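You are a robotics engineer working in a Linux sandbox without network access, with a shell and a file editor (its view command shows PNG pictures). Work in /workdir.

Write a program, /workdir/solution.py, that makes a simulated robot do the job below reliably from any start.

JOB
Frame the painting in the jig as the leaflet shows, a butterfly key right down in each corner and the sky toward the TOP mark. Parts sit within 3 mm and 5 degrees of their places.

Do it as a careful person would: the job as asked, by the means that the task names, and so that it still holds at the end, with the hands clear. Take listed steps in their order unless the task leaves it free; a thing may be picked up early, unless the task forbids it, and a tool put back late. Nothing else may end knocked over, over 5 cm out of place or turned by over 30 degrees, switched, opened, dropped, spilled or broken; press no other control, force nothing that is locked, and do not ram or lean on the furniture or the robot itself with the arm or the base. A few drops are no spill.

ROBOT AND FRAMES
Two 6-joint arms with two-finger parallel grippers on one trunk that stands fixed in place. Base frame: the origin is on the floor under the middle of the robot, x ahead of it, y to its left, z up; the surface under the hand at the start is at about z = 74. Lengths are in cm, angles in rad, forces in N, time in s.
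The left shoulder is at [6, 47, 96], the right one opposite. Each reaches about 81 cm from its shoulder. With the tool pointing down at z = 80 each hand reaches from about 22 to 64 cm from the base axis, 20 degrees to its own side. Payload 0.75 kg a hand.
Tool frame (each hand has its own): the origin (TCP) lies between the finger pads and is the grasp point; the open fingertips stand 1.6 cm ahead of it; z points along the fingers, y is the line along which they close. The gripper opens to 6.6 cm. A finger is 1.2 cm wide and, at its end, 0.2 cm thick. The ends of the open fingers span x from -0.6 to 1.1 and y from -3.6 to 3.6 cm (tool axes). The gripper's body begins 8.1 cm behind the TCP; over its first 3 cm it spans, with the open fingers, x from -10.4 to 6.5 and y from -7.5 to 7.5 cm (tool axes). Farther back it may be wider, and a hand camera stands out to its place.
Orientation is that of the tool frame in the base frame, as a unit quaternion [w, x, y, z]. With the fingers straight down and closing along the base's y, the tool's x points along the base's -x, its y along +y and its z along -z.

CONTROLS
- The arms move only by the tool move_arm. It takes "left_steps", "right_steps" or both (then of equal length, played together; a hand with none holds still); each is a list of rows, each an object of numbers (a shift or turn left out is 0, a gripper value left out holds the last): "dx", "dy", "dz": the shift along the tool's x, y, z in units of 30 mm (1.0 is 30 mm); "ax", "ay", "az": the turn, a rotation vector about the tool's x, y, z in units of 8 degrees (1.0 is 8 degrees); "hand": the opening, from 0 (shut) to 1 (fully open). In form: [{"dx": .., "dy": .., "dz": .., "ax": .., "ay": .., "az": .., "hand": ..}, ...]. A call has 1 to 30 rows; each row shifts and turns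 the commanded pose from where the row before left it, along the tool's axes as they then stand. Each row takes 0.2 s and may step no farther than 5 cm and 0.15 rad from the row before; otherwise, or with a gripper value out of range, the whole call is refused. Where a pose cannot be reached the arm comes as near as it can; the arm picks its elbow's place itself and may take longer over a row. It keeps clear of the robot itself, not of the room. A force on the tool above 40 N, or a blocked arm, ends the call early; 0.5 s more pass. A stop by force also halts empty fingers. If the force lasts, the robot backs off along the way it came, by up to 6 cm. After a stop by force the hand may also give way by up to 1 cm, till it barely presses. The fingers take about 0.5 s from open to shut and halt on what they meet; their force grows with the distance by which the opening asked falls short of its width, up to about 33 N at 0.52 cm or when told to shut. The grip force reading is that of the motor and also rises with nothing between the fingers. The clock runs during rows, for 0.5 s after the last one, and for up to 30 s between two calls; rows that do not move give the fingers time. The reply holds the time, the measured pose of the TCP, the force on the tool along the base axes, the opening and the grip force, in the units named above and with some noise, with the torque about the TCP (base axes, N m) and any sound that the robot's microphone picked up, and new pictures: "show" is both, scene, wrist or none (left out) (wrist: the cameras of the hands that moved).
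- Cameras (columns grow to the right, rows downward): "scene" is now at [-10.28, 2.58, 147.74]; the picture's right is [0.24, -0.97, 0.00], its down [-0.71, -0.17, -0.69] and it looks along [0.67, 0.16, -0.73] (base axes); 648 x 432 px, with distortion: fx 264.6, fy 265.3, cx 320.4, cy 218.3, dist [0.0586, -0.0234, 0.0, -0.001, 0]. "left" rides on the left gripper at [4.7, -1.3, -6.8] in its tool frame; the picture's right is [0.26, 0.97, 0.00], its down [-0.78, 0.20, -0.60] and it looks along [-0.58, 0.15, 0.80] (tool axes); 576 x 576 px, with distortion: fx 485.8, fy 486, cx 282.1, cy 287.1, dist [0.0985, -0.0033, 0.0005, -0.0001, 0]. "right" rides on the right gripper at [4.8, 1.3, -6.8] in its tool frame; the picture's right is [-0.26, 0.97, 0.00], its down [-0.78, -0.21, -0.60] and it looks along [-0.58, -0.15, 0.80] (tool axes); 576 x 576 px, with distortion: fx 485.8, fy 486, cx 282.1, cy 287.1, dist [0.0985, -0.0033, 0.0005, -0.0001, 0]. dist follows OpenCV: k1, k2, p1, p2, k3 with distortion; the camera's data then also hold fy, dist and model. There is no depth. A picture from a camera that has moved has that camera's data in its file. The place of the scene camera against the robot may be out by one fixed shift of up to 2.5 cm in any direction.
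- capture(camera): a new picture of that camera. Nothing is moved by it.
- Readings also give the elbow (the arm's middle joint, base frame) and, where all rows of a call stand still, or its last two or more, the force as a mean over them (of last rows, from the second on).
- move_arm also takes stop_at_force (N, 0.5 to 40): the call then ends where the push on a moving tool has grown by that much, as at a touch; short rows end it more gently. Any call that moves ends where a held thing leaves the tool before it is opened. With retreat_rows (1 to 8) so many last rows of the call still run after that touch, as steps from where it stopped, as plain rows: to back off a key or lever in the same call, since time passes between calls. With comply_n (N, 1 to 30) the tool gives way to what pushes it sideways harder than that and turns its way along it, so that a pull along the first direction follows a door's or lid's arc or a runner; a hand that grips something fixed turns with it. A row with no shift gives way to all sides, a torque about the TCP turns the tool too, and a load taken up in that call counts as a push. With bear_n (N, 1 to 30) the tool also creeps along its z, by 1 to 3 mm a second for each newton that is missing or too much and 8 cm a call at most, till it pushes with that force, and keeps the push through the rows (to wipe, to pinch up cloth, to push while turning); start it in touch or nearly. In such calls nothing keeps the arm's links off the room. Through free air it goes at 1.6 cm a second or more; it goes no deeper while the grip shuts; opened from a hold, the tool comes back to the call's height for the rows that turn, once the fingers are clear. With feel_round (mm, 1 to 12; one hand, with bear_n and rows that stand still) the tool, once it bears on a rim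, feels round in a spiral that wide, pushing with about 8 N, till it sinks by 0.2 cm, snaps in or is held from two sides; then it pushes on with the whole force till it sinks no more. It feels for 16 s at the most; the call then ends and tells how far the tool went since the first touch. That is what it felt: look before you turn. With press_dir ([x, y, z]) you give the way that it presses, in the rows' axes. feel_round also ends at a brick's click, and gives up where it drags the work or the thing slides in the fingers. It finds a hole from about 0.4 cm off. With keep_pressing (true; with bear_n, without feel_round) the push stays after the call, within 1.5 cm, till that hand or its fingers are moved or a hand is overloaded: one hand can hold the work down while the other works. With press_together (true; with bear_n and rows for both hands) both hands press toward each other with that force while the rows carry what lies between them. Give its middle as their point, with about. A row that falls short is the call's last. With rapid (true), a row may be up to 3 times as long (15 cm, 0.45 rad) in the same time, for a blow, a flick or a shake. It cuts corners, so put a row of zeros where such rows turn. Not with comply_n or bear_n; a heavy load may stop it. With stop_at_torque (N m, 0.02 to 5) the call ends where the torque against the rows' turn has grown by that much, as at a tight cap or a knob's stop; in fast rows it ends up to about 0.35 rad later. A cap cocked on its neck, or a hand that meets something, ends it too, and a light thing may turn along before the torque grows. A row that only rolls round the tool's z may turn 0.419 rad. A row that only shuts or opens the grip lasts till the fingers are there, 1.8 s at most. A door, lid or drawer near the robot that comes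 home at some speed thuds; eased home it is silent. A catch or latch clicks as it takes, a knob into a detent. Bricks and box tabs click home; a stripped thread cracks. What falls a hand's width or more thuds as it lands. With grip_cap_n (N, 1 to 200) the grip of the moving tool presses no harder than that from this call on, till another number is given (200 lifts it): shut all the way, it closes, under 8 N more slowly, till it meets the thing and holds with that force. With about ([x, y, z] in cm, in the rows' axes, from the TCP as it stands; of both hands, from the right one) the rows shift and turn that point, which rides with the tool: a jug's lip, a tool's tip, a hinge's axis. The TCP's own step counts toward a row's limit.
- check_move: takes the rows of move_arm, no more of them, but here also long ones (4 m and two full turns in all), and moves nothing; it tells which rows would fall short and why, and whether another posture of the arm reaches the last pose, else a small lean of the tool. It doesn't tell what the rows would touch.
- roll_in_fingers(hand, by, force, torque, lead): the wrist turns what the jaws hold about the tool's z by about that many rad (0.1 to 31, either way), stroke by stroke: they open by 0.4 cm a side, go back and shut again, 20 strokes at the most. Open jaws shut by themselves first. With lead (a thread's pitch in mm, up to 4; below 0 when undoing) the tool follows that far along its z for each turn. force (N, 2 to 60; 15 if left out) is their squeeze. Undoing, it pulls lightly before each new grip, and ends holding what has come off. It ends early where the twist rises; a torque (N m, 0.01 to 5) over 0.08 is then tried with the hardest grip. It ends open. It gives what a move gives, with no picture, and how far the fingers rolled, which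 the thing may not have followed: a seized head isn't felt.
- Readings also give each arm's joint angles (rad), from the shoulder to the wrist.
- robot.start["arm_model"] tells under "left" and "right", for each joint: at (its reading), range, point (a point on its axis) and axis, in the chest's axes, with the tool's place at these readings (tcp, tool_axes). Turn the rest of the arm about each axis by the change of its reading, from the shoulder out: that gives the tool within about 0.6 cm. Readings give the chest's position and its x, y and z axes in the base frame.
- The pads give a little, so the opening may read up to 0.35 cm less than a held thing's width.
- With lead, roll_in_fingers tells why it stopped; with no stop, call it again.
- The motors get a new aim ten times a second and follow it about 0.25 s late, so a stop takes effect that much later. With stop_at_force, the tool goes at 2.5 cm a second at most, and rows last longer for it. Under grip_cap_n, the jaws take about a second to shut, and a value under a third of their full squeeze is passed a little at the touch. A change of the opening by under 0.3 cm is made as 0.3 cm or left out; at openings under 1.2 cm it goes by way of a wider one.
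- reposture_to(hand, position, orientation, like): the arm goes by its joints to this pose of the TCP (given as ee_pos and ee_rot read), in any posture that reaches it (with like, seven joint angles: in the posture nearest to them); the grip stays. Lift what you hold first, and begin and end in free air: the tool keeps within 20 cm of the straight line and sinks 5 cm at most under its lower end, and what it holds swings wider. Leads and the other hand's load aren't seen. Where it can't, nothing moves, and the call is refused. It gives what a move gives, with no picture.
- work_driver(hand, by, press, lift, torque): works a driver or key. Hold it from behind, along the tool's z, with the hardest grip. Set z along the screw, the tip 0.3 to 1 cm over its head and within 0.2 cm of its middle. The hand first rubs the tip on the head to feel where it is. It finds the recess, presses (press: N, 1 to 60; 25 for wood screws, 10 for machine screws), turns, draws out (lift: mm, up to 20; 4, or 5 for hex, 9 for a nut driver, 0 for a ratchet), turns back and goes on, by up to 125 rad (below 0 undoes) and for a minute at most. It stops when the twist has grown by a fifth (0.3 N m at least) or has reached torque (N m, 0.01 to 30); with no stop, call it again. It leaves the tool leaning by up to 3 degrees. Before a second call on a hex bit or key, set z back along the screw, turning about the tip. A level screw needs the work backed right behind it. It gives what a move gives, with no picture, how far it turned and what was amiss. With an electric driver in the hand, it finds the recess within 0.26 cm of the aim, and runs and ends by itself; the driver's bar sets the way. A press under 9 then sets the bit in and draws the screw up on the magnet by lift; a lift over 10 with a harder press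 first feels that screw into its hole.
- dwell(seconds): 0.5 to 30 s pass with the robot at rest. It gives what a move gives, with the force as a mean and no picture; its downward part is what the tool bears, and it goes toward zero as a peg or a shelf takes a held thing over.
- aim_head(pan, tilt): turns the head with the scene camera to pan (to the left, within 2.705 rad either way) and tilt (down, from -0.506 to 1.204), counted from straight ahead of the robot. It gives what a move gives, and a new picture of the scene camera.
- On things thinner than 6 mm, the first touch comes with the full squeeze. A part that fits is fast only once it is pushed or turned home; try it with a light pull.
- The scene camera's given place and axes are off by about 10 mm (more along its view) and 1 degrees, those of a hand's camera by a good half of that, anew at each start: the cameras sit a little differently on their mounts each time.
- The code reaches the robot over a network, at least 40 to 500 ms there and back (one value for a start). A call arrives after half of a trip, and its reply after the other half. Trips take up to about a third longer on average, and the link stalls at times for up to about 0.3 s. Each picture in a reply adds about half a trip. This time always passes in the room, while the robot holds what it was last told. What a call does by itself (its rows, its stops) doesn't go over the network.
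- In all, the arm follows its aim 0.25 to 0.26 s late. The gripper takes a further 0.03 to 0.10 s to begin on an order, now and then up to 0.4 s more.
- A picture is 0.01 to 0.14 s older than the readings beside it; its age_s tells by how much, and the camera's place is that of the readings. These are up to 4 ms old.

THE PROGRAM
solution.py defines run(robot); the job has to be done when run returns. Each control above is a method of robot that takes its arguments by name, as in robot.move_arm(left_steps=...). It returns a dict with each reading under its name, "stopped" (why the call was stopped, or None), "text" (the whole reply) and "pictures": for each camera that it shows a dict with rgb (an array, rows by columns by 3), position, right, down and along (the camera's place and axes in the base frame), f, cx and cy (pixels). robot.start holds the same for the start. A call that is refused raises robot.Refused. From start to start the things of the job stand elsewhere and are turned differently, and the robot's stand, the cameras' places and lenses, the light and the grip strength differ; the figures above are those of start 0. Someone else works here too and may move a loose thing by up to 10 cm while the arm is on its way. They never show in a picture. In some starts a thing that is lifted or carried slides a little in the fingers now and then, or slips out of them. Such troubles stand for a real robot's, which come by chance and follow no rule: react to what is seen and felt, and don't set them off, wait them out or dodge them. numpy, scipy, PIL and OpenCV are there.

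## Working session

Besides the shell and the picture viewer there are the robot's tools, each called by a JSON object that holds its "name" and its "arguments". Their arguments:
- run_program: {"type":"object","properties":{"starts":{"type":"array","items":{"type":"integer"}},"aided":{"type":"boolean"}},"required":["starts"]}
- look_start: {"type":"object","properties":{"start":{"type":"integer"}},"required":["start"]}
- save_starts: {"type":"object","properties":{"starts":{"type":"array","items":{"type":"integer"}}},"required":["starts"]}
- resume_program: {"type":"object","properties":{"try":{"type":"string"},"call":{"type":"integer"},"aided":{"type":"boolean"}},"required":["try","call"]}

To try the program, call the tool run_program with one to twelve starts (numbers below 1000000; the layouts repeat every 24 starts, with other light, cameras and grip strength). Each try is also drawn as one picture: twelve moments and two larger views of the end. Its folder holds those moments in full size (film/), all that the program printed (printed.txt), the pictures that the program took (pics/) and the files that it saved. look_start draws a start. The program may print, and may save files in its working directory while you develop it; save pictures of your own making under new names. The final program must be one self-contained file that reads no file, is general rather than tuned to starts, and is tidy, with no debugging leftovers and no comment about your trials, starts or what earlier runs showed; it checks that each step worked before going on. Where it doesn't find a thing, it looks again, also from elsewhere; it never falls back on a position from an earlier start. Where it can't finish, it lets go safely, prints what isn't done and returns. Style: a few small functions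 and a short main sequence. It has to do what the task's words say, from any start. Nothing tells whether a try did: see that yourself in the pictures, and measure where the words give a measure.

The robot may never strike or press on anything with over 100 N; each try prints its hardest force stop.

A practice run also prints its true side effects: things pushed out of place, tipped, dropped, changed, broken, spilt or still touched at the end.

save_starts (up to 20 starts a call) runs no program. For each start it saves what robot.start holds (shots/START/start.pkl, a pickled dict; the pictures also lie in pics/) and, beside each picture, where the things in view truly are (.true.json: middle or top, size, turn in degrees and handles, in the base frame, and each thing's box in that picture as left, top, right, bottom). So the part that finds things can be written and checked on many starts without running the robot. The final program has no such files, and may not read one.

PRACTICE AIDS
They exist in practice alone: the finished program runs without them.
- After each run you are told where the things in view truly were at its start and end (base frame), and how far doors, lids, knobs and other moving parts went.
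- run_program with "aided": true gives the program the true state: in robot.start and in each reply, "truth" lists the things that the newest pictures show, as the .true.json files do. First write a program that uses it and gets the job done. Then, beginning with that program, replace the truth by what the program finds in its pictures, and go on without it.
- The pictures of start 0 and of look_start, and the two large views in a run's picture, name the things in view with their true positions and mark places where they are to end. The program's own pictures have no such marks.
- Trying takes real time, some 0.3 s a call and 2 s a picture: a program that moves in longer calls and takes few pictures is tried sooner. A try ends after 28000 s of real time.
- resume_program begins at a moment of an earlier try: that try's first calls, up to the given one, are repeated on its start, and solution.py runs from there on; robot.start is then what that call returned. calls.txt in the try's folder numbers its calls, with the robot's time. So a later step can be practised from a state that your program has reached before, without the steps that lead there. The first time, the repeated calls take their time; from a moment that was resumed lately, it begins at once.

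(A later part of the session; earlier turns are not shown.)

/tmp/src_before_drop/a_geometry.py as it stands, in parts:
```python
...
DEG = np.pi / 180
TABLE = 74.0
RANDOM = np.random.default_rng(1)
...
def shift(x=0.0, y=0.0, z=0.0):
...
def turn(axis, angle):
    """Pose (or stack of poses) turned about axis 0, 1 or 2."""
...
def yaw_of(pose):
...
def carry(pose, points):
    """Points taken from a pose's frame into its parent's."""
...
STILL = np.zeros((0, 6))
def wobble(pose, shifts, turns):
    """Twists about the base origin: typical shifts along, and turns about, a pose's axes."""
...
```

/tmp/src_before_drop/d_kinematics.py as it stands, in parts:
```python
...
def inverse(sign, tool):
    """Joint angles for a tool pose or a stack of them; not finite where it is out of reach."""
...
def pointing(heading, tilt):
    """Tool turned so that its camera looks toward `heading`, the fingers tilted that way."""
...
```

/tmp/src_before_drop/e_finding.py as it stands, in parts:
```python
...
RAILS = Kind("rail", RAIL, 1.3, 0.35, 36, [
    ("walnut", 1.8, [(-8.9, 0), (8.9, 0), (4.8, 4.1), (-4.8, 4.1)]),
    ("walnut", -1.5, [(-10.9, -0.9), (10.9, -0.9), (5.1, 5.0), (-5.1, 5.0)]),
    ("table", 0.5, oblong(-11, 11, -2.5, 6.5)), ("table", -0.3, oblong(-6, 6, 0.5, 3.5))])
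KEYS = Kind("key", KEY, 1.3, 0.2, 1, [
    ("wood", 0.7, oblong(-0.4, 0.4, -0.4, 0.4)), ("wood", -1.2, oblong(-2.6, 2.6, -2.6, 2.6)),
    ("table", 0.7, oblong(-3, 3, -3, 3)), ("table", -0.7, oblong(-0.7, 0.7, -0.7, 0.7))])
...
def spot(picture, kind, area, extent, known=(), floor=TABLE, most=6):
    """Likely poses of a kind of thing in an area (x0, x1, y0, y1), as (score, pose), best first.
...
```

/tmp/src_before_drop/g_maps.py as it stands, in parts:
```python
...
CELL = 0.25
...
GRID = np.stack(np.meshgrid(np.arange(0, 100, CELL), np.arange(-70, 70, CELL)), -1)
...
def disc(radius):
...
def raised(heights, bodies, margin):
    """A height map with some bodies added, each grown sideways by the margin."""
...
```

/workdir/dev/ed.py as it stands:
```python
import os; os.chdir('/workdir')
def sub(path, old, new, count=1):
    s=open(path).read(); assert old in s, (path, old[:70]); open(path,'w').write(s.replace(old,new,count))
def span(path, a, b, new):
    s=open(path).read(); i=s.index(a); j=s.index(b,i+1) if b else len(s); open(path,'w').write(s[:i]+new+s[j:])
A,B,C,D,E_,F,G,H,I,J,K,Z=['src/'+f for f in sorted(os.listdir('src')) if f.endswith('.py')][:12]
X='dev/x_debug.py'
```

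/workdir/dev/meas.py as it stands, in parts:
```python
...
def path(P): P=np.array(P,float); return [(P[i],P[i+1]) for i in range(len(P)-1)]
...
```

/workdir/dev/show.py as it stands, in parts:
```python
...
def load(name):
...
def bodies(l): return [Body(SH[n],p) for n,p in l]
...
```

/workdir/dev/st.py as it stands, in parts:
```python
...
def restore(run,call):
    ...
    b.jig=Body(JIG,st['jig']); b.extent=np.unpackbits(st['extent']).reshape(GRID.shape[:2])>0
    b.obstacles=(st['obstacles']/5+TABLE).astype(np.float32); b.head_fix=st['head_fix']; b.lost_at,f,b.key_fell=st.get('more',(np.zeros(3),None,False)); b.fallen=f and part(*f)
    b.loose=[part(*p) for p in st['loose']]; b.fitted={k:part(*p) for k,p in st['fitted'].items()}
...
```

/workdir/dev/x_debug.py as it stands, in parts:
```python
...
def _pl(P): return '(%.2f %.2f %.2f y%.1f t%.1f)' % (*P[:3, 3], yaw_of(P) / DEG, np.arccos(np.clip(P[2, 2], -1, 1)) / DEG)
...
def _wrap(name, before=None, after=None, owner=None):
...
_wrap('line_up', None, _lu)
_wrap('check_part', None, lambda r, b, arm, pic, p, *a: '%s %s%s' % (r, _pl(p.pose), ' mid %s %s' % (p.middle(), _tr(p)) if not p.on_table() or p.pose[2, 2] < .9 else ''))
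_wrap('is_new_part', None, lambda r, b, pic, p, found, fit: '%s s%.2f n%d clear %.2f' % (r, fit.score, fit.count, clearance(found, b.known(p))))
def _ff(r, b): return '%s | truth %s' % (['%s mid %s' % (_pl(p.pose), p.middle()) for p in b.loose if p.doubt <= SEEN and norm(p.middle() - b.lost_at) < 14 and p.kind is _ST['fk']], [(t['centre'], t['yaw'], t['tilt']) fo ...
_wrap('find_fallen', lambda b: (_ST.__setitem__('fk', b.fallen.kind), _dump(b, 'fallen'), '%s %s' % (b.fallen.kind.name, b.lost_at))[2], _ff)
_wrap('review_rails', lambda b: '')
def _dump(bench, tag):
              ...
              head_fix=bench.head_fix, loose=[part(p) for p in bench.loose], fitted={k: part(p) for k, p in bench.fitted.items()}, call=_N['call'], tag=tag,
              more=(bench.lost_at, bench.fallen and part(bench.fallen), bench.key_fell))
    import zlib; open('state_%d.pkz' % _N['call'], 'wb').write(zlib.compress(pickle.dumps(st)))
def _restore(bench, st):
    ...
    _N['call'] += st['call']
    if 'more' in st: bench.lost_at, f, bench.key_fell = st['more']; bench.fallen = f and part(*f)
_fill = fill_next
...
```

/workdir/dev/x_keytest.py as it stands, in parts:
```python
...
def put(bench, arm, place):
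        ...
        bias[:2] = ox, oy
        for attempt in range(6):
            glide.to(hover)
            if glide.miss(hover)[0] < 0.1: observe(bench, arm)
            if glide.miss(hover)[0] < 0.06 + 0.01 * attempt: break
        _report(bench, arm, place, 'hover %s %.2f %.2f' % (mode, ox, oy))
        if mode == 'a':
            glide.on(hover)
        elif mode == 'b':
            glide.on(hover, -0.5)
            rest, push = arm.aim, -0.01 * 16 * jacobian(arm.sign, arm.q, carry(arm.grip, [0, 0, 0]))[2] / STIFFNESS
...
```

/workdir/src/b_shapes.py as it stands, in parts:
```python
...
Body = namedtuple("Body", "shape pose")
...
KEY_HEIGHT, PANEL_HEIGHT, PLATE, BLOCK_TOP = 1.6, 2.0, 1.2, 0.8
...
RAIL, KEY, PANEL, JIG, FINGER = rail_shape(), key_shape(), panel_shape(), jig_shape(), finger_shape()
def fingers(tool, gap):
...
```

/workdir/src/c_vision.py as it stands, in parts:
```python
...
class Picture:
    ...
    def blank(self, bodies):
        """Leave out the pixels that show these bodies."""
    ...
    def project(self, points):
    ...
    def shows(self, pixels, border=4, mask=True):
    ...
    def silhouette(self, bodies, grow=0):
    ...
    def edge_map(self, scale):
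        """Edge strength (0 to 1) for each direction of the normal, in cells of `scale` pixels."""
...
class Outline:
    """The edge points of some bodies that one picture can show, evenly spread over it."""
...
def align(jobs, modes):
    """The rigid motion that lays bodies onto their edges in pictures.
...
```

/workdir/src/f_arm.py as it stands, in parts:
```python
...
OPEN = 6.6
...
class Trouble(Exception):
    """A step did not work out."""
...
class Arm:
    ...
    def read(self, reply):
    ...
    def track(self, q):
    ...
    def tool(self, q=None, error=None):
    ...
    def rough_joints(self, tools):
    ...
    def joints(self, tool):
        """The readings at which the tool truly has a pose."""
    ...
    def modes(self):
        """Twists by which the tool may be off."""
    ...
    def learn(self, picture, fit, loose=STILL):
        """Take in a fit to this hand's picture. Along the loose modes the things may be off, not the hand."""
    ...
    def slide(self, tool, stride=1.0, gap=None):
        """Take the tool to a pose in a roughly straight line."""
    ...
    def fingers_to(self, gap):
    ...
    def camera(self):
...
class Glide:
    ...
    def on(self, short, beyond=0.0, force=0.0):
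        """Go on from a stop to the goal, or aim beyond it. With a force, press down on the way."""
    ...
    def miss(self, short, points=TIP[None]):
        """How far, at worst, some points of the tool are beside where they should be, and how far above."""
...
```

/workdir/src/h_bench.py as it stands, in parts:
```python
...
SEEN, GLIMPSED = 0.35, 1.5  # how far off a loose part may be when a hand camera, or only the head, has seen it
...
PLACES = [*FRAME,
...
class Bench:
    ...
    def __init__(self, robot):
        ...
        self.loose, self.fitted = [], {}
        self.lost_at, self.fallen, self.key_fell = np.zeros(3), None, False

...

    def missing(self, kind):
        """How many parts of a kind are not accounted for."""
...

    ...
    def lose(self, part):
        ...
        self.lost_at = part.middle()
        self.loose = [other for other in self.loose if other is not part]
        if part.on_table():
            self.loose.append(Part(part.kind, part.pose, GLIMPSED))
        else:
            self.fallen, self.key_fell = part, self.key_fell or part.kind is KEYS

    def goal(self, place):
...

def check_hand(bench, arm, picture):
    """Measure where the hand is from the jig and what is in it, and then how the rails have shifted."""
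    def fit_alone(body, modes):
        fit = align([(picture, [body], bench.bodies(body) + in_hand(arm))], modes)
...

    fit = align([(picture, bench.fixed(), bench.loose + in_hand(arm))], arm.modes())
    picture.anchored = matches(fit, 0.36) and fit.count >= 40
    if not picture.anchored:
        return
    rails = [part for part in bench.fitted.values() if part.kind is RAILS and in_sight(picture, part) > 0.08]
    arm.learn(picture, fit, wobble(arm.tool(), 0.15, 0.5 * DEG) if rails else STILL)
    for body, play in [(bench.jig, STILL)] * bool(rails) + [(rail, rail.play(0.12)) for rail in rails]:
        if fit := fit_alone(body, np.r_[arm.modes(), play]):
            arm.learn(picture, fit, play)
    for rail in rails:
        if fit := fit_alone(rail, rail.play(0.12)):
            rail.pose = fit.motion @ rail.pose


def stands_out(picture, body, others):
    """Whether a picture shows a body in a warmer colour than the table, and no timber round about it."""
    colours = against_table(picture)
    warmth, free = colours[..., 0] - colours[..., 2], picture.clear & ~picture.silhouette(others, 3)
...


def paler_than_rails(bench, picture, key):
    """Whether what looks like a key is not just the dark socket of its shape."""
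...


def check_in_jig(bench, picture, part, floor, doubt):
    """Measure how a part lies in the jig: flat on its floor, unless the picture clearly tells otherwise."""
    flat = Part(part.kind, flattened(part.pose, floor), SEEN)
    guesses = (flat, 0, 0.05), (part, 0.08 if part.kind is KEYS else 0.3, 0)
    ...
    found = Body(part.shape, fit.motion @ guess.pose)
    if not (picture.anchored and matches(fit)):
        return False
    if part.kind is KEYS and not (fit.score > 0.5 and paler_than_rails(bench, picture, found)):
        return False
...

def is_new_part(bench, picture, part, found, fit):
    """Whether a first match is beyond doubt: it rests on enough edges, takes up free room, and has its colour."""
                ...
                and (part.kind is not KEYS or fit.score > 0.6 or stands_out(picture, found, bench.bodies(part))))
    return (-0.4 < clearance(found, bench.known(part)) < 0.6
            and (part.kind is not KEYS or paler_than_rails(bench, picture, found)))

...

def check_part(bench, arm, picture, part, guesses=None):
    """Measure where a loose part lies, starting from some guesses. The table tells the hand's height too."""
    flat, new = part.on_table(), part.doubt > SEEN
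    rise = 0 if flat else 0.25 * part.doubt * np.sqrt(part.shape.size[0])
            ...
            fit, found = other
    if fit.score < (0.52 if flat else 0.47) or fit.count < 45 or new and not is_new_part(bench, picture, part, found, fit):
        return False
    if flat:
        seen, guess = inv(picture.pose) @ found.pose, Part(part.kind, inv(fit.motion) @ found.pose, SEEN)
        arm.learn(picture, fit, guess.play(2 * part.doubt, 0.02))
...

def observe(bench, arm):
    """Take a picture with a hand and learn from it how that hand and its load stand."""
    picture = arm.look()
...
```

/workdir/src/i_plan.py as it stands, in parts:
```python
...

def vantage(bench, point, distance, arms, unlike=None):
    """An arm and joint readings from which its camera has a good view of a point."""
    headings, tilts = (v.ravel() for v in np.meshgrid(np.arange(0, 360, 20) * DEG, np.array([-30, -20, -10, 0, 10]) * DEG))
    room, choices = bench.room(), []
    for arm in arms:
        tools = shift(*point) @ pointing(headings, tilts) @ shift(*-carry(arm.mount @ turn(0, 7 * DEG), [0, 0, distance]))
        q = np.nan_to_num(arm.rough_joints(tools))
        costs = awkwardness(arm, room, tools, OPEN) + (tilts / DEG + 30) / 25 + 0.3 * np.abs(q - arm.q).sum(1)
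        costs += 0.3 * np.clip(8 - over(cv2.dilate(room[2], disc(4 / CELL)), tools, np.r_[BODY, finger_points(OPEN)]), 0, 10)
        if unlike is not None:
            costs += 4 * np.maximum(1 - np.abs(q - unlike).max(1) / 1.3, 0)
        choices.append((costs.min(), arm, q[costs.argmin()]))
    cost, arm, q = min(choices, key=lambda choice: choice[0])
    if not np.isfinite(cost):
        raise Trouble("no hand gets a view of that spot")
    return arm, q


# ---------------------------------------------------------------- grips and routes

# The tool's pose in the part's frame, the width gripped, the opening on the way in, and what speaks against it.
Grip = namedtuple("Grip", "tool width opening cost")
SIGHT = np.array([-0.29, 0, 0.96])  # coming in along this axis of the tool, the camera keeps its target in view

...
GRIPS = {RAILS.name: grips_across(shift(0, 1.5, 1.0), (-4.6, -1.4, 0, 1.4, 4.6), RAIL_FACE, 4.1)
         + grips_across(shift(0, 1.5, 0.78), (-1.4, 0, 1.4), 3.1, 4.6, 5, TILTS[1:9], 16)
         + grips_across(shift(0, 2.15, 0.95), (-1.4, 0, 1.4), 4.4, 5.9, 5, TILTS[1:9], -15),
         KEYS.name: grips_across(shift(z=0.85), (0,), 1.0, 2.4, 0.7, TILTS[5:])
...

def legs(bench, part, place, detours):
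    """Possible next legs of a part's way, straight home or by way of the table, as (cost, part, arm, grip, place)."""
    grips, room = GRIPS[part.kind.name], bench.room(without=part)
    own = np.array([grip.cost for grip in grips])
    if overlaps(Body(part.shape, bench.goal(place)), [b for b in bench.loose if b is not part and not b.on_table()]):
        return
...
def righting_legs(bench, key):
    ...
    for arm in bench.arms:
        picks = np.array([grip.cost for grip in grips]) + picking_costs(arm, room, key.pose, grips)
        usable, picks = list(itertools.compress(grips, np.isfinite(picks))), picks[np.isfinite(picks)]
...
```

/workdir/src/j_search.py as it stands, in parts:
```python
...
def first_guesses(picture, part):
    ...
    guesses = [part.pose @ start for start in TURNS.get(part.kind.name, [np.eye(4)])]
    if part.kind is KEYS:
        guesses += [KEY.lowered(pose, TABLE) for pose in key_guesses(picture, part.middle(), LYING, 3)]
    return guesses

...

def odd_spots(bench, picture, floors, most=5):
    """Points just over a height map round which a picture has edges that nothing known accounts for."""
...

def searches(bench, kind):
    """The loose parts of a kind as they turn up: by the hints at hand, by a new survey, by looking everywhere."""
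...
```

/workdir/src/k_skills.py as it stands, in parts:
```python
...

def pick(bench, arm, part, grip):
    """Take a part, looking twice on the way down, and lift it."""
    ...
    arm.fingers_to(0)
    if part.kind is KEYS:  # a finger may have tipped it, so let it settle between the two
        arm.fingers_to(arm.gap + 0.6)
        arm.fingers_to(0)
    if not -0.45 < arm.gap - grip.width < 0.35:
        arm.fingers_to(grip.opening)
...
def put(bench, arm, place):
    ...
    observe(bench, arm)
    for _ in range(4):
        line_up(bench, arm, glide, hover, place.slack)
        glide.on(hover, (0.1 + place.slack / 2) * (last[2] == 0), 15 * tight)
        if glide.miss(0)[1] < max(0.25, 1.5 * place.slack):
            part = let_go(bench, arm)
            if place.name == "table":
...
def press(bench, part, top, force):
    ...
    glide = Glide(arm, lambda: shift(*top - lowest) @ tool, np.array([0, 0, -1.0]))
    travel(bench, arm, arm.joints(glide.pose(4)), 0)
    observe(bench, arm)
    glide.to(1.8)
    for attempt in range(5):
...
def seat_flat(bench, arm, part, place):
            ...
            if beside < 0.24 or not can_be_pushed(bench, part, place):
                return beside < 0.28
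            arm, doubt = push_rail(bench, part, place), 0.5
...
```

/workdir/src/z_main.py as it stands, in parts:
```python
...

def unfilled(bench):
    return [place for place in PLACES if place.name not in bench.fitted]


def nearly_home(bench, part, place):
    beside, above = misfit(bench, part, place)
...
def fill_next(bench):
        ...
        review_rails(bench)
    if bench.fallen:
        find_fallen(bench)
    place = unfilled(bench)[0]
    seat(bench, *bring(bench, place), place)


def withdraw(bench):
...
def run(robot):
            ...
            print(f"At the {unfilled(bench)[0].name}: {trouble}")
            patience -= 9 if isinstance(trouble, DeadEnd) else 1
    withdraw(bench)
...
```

```bash
cd /workdir && python3 - <<'E'
import sys; sys.path.insert(0,'dev')
from ed import *
sub(H,"self.lost_at, self.fallen, self.key_fell = np.zeros(3), None, False","self.lost_at, self.fallen, self.key_fell, self.setbacks = np.zeros(3), [], False, 0")
sub(H,'''        self.loose = [other for other in self.loose if other is not part]
        if part.on_table():''','''        self.loose = [other for other in self.loose if other is not part]
        self.fitted = {name: other for name, other in self.fitted.items() if other is not part}
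        if part.on_table():''')
sub(H,'''            self.fallen, self.key_fell = part, self.key_fell or part.kind is KEYS
''','''            self.fallen.append(part)
            self.key_fell |= part.kind is KEYS
''')
sub(H,'''def check_hand(bench, arm, picture):''','''def expect(bench, arm, picture, part):
    """Match a part that should lie in the jig, and give it up if a good view shows nothing like it there."""
    fit = align([(picture, [part], bench.bodies(part) + in_hand(arm))], part.play(0.12))
    if picture.anchored and fit.count > 120 and fit.score < 0.31:
        bench.lose(part)
        raise Trouble(f"a {part.kind.name} in the jig has been shifted")
    return fit


def check_hand(bench, arm, picture):''')
span(H,"    def fit_alone(body, modes):","def stands_out(",'''    fit = align([(picture, bench.fixed(), bench.loose + in_hand(arm))], arm.modes())
    picture.anchored = matches(fit, 0.36) and fit.count >= 40
    if not picture.anchored:
        return
    rails = [part for part in bench.fitted.values() if part.kind is RAILS and in_sight(picture, part) > 0.08]
    arm.learn(picture, fit, wobble(arm.tool(), 0.15, 0.5 * DEG) if rails else STILL)
    for body, play in [(bench.jig, STILL)] * bool(rails) + [(rail, rail.play(0.12)) for rail in rails]:
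        fit = align([(picture, [body], bench.bodies(body) + in_hand(arm))], np.r_[arm.modes(), play])
        if matches(fit) and fit.count > 60:
            arm.learn(picture, fit, play)
    for rail in rails:
        fit = expect(bench, arm, picture, rail)
        if matches(fit) and fit.count > 60:
            rail.pose = fit.motion @ rail.pose


''')
span(H,"    flat = Part(part.kind, flattened(part.pose, floor), SEEN)","    if not (picture.anchored and matches(fit)):",'''    def attempt(guess, rise):
        fit = align([(picture, [guess], bench.bodies(part))], guess.play(doubt, rise))
        return fit, Body(part.shape, fit.motion @ guess.pose)

    fit, found = attempt(Part(part.kind, flattened(part.pose, floor), SEEN), 0)
    other, askew = attempt(part, 0.08 if part.kind is KEYS else 0.3)
    lift = (carry(askew.pose, part.shape.corners) - part.shape.corners)[:, 2].max() - floor
    if other.score > fit.score + 0.05 and (lift > 0.17 or not matches(fit, 0.5)):
        fit, found = other, askew
''')
span(I,"def vantage(","# ---------------------------------------------------------------- grips",'''def vantage(bench, point, distance, arms, unlike=None):
    """An arm and joint readings from which its camera has a good view of a point, else a poorer one."""
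    room = bench.room()
    roomy = cv2.dilate(room[2], disc(4 / CELL))
    for farther, steepest in ((1, 10), (1.2, 20), (1.45, 30), (1.8, 30)):
        headings, tilts = (v.ravel() * DEG for v in np.meshgrid(range(0, 360, 20), range(-30, steepest + 1, 10)))
        choices = []
        for arm in arms:
            target = carry(arm.mount @ turn(0, 7 * DEG), [0, 0, distance * farther])
            tools = shift(*point) @ pointing(headings, tilts) @ shift(*-target)
            q = np.nan_to_num(arm.rough_joints(tools))
            costs = awkwardness(arm, room, tools, OPEN) + (tilts / DEG + 30) / 25 + 0.3 * np.abs(q - arm.q).sum(1)
            costs += 0.3 * np.clip(8 - over(roomy, tools, np.r_[BODY, finger_points(OPEN)]), 0, 10)
            if unlike is not None:
                costs += 4 * np.maximum(1 - np.abs(q - unlike).max(1) / 1.3, 0)
            choices.append((costs.min(), arm, q[costs.argmin()]))
        cost, arm, q = min(choices, key=lambda choice: choice[0])
        if np.isfinite(cost):
            return arm, q
    raise Trouble("no hand gets a view of that spot")


''')
sub(I,"    own = np.array([grip.cost for grip in grips])\n    if overlaps","    own = own_costs(bench, grips)\n    if overlaps")
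sub(I,"picks = np.array([grip.cost for grip in grips]) + picking_costs(arm, room, key.pose, grips)","picks = own_costs(bench, grips) + picking_costs(arm, room, key.pose, grips)")
sub(I,"def legs(bench",'''def own_costs(bench, grips):
    """What speaks against each grip. After repeated setbacks chance has a say, so that other grips get a turn."""
    return np.array([grip.cost for grip in grips]) + RANDOM.uniform(0, 2 * max(bench.setbacks - 1, 0), len(grips))


def legs(bench''')
sub(I,"3.1, 4.6, 5, TILTS[1:9], 16)","3.1, 4.6, 10, TILTS[1:9], 16)"); sub(I,"4.4, 5.9, 5, TILTS[1:9], -15)","4.4, 5.9, 12, TILTS[1:9], -15)")
span(J,"def odd_spots(","def searches(",'''def odd_spots(bench, picture, near, most=9):
    """Points, just over whatever lies there, where a picture shows what nothing known accounts for."""
    known, drawn = bench.known(), np.zeros(picture.rgb.shape[:2], np.uint8)
    u, v = picture.project(Outline(picture, known, [], np.eye(4)).points).round().astype(int).T
    drawn[v, u] = 1
    odd = picture.edge_map(1).max(0) ** 2 * (cv2.dilate(drawn, disc(5)) == 0) + 0.3 * pale_on_rails(bench, picture)
    odd = cv2.GaussianBlur((odd * ~picture.silhouette([b for b in known if b.shape is KEY], 4)).astype(np.float32), (0, 0), 14)
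    floors = raised(np.full_like(bench.obstacles, TABLE), known, 0)
    points = np.dstack([GRID, floors + 0.7])[bench.extent & (bench.obstacles < TABLE + 0.5)]
    points = points[picture.shows(picture.project(points), 20)]
    u, v = picture.project(points).round().astype(int).T
    merits = odd[v, u] / (1 + norm(points - near, axis=1) / 8)
    for _ in range(most * (len(points) > 0)):
        yield points[merits.argmax()]
        merits[norm(points - points[merits.argmax()], axis=1) < 1.8] = -1


def fallen_guesses(bench, picture, lost):
    """Sets of poses from which to match a part that has fallen: at an empty place, or anyhow and on anything."""
    kind = lost.kind
    for place in bench.unfilled():
        if place.kind is kind and set(bench.fitted) >= {rail.name for rail in place.rails}:
            if apart(bench.goal(place), lost.pose) < 6:
                yield 0.4, [shift(z=rise) @ bench.goal(place) for rise in (0, 0.5, 1)]
    if kind is KEYS:
        for middle in odd_spots(bench, picture, lost.middle()):
            yield 0.8, key_guesses(picture, middle, ANYHOW, 4)
        return
    alike = [body for body in bench.known() if body.shape is kind.shape]
    for _, pose in spot(picture, kind, round_about(lost.middle(), 14), bench.extent, alike, TABLE + PLATE, 2):
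        yield 1.0, [shift(z=rise) @ pose @ start for start in TURNS.get(kind.name, [np.eye(4)]) for rise in (0, 0.8, 1.8)]


def find_fallen(bench, lost):
    """Look from several sides for a part that has fallen, so that it is in nobody's way unseen."""
    before, last = bench.known(), None
    for distance in (20, 26, 22, 30) if lost.kind is KEYS else (28, 34, 28):
        arm, picture = look_at(bench, (*lost.middle()[:2], TABLE + PLATE), distance, last)
        note_parts(bench, arm, picture, round_about(lost.middle(), 0.7 * distance))
        new = [part for part in bench.loose if part.kind is lost.kind and not any(part is b for b in before)]
        if bench.missing(lost.kind) <= 0:
            return
        for doubt, guesses in fallen_guesses(bench, picture, lost):
            part = Part(lost.kind, guesses[0], doubt)
            if check_part(bench, arm, picture, part, guesses, flat=False):
                return bench.loose.append(part)
        if any(part.doubt <= SEEN and (part.pose[2, 2] < 0.9 or apart(part.pose, lost.pose) < 5) for part in new):
            return
        last = arm.q


''')
span(H,"def paler_than_rails(","def check_in_jig(",'''def pale_on_rails(bench, picture, least=1.6):
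    """Mask of the pixels that should show a fitted rail, but are much paler than most of those."""
    rails = picture.silhouette([part for part in bench.fitted.values() if part.kind is RAILS]) & picture.clear
    light = picture.smooth.mean(-1)
    return rails & (light > least * np.median(light[rails])) if rails.any() else rails


def is_socket(bench, picture, key):
    """Whether what looks like a key is only the dark socket of its shape."""
    rails = [part for part in bench.fitted.values() if part.kind is RAILS]
    both = picture.silhouette([key]) & picture.silhouette(rails) & picture.clear
    return both.sum() > 200 and pale_on_rails(bench, picture, 1.3)[both].mean() < 0.25


''')
sub(H,"if part.kind is KEYS and not (fit.score > 0.5 and paler_than_rails(bench, picture, found)):","if part.kind is KEYS and (fit.score < 0.5 or is_socket(bench, picture, found)):")
sub(H,"def is_new_part(bench, picture, part, found, fit):","def is_new_part(bench, picture, part, found, fit, flat):")
sub(H,"    if part.on_table():\n        return (not overlaps","    if flat:\n        return (not overlaps")
sub(H,'''    return (-0.4 < clearance(found, bench.known(part)) < 0.6
            and (part.kind is not KEYS or paler_than_rails(bench, picture, found)))''','''    return -0.4 < clearance(found, bench.known(part)) < 0.6 and not (part.kind is KEYS and is_socket(bench, picture, found))''')
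sub(H,"def check_part(bench, arm, picture, part, guesses=None):","def check_part(bench, arm, picture, part, guesses=None, flat=True):")
sub(H,"flat, new = part.on_table(), part.doubt > SEEN","flat, new = flat and part.on_table(), part.doubt > SEEN")
sub(H,"    if fit.score < (0.52 if flat else 0.47) or fit.count < 45 or new and not is_new_part(bench, picture, part, found, fit):\n        return False\n",
"    if fit.score < (0.52 if flat else 0.47) or fit.count < 45:\n        return False\n    if new and not is_new_part(bench, picture, part, found, fit, flat):\n        return False\n")
sub(H,"    def missing(self, kind):",'''    def unfilled(self):
        return [place for place in PLACES if place.name not in self.fitted]

    def missing(self, kind):''')
span(K,"    for _ in range(4):\n        line_up(","            part = let_go",'''    for attempt in range(6):
        line_up(bench, arm, glide, hover, place.slack)
        if tight and attempt % 2:
            loosen(arm)
            observe(bench, arm)
        else:
            glide.on(hover, (0.1 + place.slack / 2) * (last[2] == 0), 15 * tight)
        if glide.miss(0)[1] < max(0.33 if tight else 0.25, 1.5 * place.slack):
''')
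sub(K,'''    if part.kind is KEYS:  # a finger may have tipped it, so let it settle between the two
        arm.fingers_to(arm.gap + 0.6)
        arm.fingers_to(0)
''','''    if part.kind is KEYS:
        loosen(arm)
''')
sub(K,"def pick(",'''def loosen(arm):
    """Ease the grip for a moment, so that a key can settle: upright on its floor, or into the socket below it."""
    arm.fingers_to(arm.gap + 0.6)
    arm.fingers_to(0)


def pick(''')
sub(K,"    travel(bench, arm, arm.joints(glide.pose(4)), 0)\n    observe(bench, arm)\n","    travel(bench, arm, arm.joints(glide.pose(4)), 0)\n    observe(bench, arm)\n")
sub(K,"    observe(bench, arm)\n    arm.slide(touching(rail.pose, tool, 0.5))","    expect(bench, arm, observe(bench, arm), rail)\n    arm.slide(touching(rail.pose, tool, 0.5))")
sub(K,"return beside < 0.28","return beside < 0.36")
s=open(Z).read().replace('''def unfilled(bench):
    return [place for place in PLACES if place.name not in bench.fitted]


''','').replace("unfilled(bench)","bench.unfilled()"); open(Z,'w').write(s)
sub(Z,"    if bench.fallen:\n        find_fallen(bench)\n","    while bench.fallen:\n        find_fallen(bench, bench.fallen.pop())\n")
sub(Z,"    seat(bench, *bring(bench, place), place)\n","    seat(bench, *bring(bench, place), place)\n    bench.setbacks = 0\n")
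sub(Z,"            patience -= 9 if","            bench.setbacks += 1\n            patience -= 9 if")
s=open(X).read().replace("unfilled(bench)","bench.unfilled()"); open(X,'w').write(s)
span(X,"def _ff(r, b):","_wrap('review_rails'",'''def _ff(r, b, l): return '%s | truth %s' % (['%s mid %s' % (_pl(p.pose), p.middle()) for p in b.loose if p.doubt <= SEEN and norm(p.middle() - l.middle()) < 12 and p.kind is l.kind and (not p.on_table() or norm(p.middle() - l.middle()) < 9)], [(t['centre'], t['yaw'], t['tilt']) for t in (_ST.get('truth') or []) if norm(np.array(t['centre']) - l.middle()) < 9 and t['name'][-3:] == l.kind.name[-3:]])
_wrap('find_fallen', lambda b, l: (b.fallen.append(l), _dump(b, 'fallen'), b.fallen.pop(), '%s %s' % (l.kind.name, l.middle()))[3], _ff)
''')
sub(X,"lambda r, b, pic, p, found, fit:","lambda r, b, pic, p, found, fit, flat:")
sub(X,"lambda r, b, arm, pic, p, *a: '%s %s%s'","lambda r, b, arm, pic, p, *a, **k: '%s %s%s'")
sub(X,"bench.fallen and part(bench.fallen), bench.key_fell","[part(p) for p in bench.fallen], bench.key_fell")
sub(X,"bench.fallen = f and part(*f)","bench.fallen = [part(*p) for p in ([f] if isinstance(f, tuple) else f or [])]")
sub('dev/st.py',"b.fallen=f and part(*f)","b.fallen=[part(*p) for p in ([f] if isinstance(f,tuple) else f or [])]; b.setbacks=0")
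E
cat > dev/t_fall.py <<'E'
"""t_fall.py RUN...: replay the fallen-part search on the saved pictures"""
from st import *
from show import load, picture
import re
for run in sys.argv[1:]:
    F,files=load(run); log=open('/workdir/runs/%s/log.txt'%run).read()
    for c0,c1,res in re.findall(r'\[(\d+)\] find_fallen .*?\[(\d+)\] =find_fallen ([^\n]*)',log,re.S):
        print(run,c0,res.split('|')[1][:110])
        for c in [c for c in sorted(files) if int(c0)<c<=int(c1)]:
            b=restore(run,int(c0)); lost=b.fallen[-1]; pic=picture(files[c]); arm=b.arms['right' in files[c]]
            arm.track(inverse(arm.sign,pic.pose@inv(arm.given_mount))); pic.pose=arm.camera(); pic.blank(fingers(arm.tool(),OPEN)); t=time.time()
            check_hand(b,arm,pic); before=list(b.loose); note_parts(b,arm,pic,round_about(lost.middle(),14))
            out=['table %s'%p.middle().round(1) for p in b.loose if p.kind is lost.kind and p not in before and p.doubt<=SEEN]
            if b.missing(lost.kind)>0:
              for n,(doubt,guesses) in enumerate(fallen_guesses(b,pic,lost)):
                p=Part(lost.kind,guesses[0],doubt)
                if check_part(b,arm,pic,p,guesses,flat=False): out.append('#%d %s y%.0f t%.0f'%(n,(p.middle()-b.jig.pose[:3,3]*[1,1,0]).round(1),yaw_of(p.pose)/DEG,np.arccos(p.pose[2,2].clip(-1,1))/DEG)); b.loose.append(p)
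            print('   ',c,'%.0fs'%(time.time()-t),out)
E
cd dev; python3 t_fall.py 031_start61 031_start62 031_start68 2>&1 | cut -c1-200
```

```text
031_start61 107  truth [([57.2, -1.9, 76.1], 90.0, 0), ([50.4, 3.5, 77.9], 178.0, 0), ([43.3, -2.0, 76.1], -90.0, 0)]
    109 6s []
031_start61 114  truth [([57.2, -1.9, 76.1], 90.0, 0), ([50.4, 3.5, 77.9], 178.0, 0), ([43.3, -2.0, 76.1], -90.0, 0)]
    116 8s ['#0 [ 0.2  5.5 77.8] y178 t5', '#1 [-6.8  0.1 76.5] y-90 t2']
031_start61 228  truth [([54.5, -17.6, 74.8], -126.0, 0), ([57.9, -9.5, 77.7], 43.0, 7)]
    230 16s ['#0 [ 7.6 -7.6 77.6] y44 t1']
    232 14s ['#0 [ 7.6 -7.6 77.7] y42 t4']
    234 16s ['#0 [ 7.6 -7.7 77.6] y44 t1', '#4 [18.4 -4.7 74.7] y-95 t66']
031_start61 510  truth [([56.9, -2.0, 76.1], 91.0, 0), ([50.0, 5.0, 76.1], -180.0, 0), ([50.1, -9.0, 76.1], 0.0, 0)]
    512 5s ['#0 [ 6.7 -0.1 76. ] y90 t0', '#1 [ 6.7 -0.1 76.1] y91 t3']
031_start61 738  truth [([57.2, -1.8, 76.1], 90.0, 0), ([50.0, 5.0, 76.1], -180.0, 0), ([50.3, -8.9, 76.1], 1.0, 0), ([43.2, -
    740 6s ['#0 [ 6.9  0.  76. ] y89 t0']
031_start61 825  truth [([56.9, -2.1, 76.1], 91.0, 0), ([50.0, 5.0, 76.1], -180.0, 0), ([50.0, -9.0, 76.1], 0.0, 0)]
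    827 6s ['#0 [ 6.7 -0.2 75.9] y90 t0']
031_start61 858  truth [([56.9, -2.0, 76.1], 90.0, 0), ([50.0, 5.0, 76.1], -180.0, 0), ([50.1, -9.0, 76.1], 0.0, 0)]
    860 5s ['#0 [ 6.7 -0.1 76. ] y89 t0']
031_start62 213  truth [([66.0, -14.8, 74.8], 116.0, 0), ([64.1, -20.9, 74.8], 80.0, 0), ([57.8, -9.4, 77.6], -135.0, 28)]
    215 15s ['#1 [ 7.6 -7.4 77.7] y-135 t29', '#4 [11.8  0.1 76. ] y-88 t110']
    217 17s ['table [ 64.8 -15.6  74.8]', '#1 [ 7.6 -7.4 77.8] y-135 t29', '#7 [ 13.8 -18.8  74.8] y81 t2', '#9 [ -5.8 -15.8  74.7] y-159 t88']
031_start62 676  truth [([57.6, 5.4, 77.5], -51.0, 45)]
    678 17s ['#1 [ 7.4  7.4 77.8] y129 t124']
    681 14s []
    684 15s ['#1 [ 7.4  7.4 77.8] y129 t123', '#4 [14.8 -3.4 74.7] y-121 t91']
031_start68 57  truth [([53.5, -3.3, 76.1], 110.0, 0)]
    60 5s ['#1 [ 3.3 -1.2 76. ] y110 t1', '#2 [ 3.3 -1.2 76.1] y110 t2']
031_start68 119  truth [([43.4, -1.8, 76.1], -91.0, 0), ([57.2, -2.1, 76.1], 90.0, 0)]
    121 5s ['#0 [-6.8  0.1 76. ] y-90 t2', '#1 [-6.8  0.1 76. ] y-90 t2', '#2 [-6.8  0.1 76. ] y-90 t2']
031_start68 247  truth [([57.9, -9.6, 76.6], 45.0, 0), ([68.5, -15.7, 74.8], -135.0, 0)]
    249 13s ['#0 [ 7.7 -7.6 77.1] y45 t3']
    251 13s ['#0 [ 7.7 -7.5 76.6] y45 t3']
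    253 13s ['#0 [ 7.6 -7.6 77.5] y44 t5']
    255 13s ['#0 [ 7.5 -7.7 77.1] y44 t1', '#9 [ 18.4 -18.7  74.7] y164 t2']
```

```bash
cd /workdir; ls; wc -l src/*; ls runs | tail -20; cat dev/x_drop.py
```

```text
dev
pics
runs
shots
solution.py
src
start0
    79 src/a_geometry.py
   160 src/b_shapes.py
   221 src/c_vision.py
    66 src/d_kinematics.py
    90 src/e_finding.py
   287 src/f_arm.py
    70 src/g_maps.py
   303 src/h_bench.py
   291 src/i_plan.py
   229 src/j_search.py
   261 src/k_skills.py
    92 src/z_main.py
  2149 total
027_start28
027_start29
027_start30
027_start31
027_start32
027_start33
027_start34
027_start35
028_start37
028_start38
028_start41
028_start44
028_start47
029_start41
030_start41
031_start48
031_start61
031_start62
031_start68
031_start71
# ---- practice only: let parts go on purpose, to try out the recovery
_DROP = dict(at=None, n=0, rng=None)
_put0, _send0 = put, Arm.send
def put(bench, arm, place):
    if _DROP['rng'] is None: _DROP['rng'] = np.random.default_rng(int(abs(sum(bench.robot.start['left_ee_pos']) + sum(bench.robot.start['right_ee_pos'])) * 100))
    rng = _DROP['rng']
    if place.name != 'table' and _DROP.get(place.name, 0) < 1 and rng.random() < (0.7 if place.kind is KEYS else 0.4):
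        _DROP['at'] = int(rng.choice([1, 1, 1, 2, 2, 3])); _DROP[place.name] = 1
    try: _put0(bench, arm, place)
    finally: _DROP['at'] = None
def _send(arm, aims, gap=None):
    if arm.held and _DROP['at'] is not None:
        _DROP['at'] -= 1
        if _DROP['at'] == 0:
            _DROP['at'] = None; k = max(1, int(len(aims) * _DROP['rng'].random() ** 0.5) - 2); held, arm.held = arm.held, None
            _send0(arm, aims[:k]); _send0(arm, (aims[k:k + 2] or aims[-1:]), min(arm.gap + 0.9, OPEN)); arm.held = held; arm.slipped = True
            dbg('INJECT', _pl(in_hand(arm)[0].pose)); raise Trouble('the %s was let slip' % held.kind.name)
    _send0(arm, aims, gap)
Arm.send = _send
```

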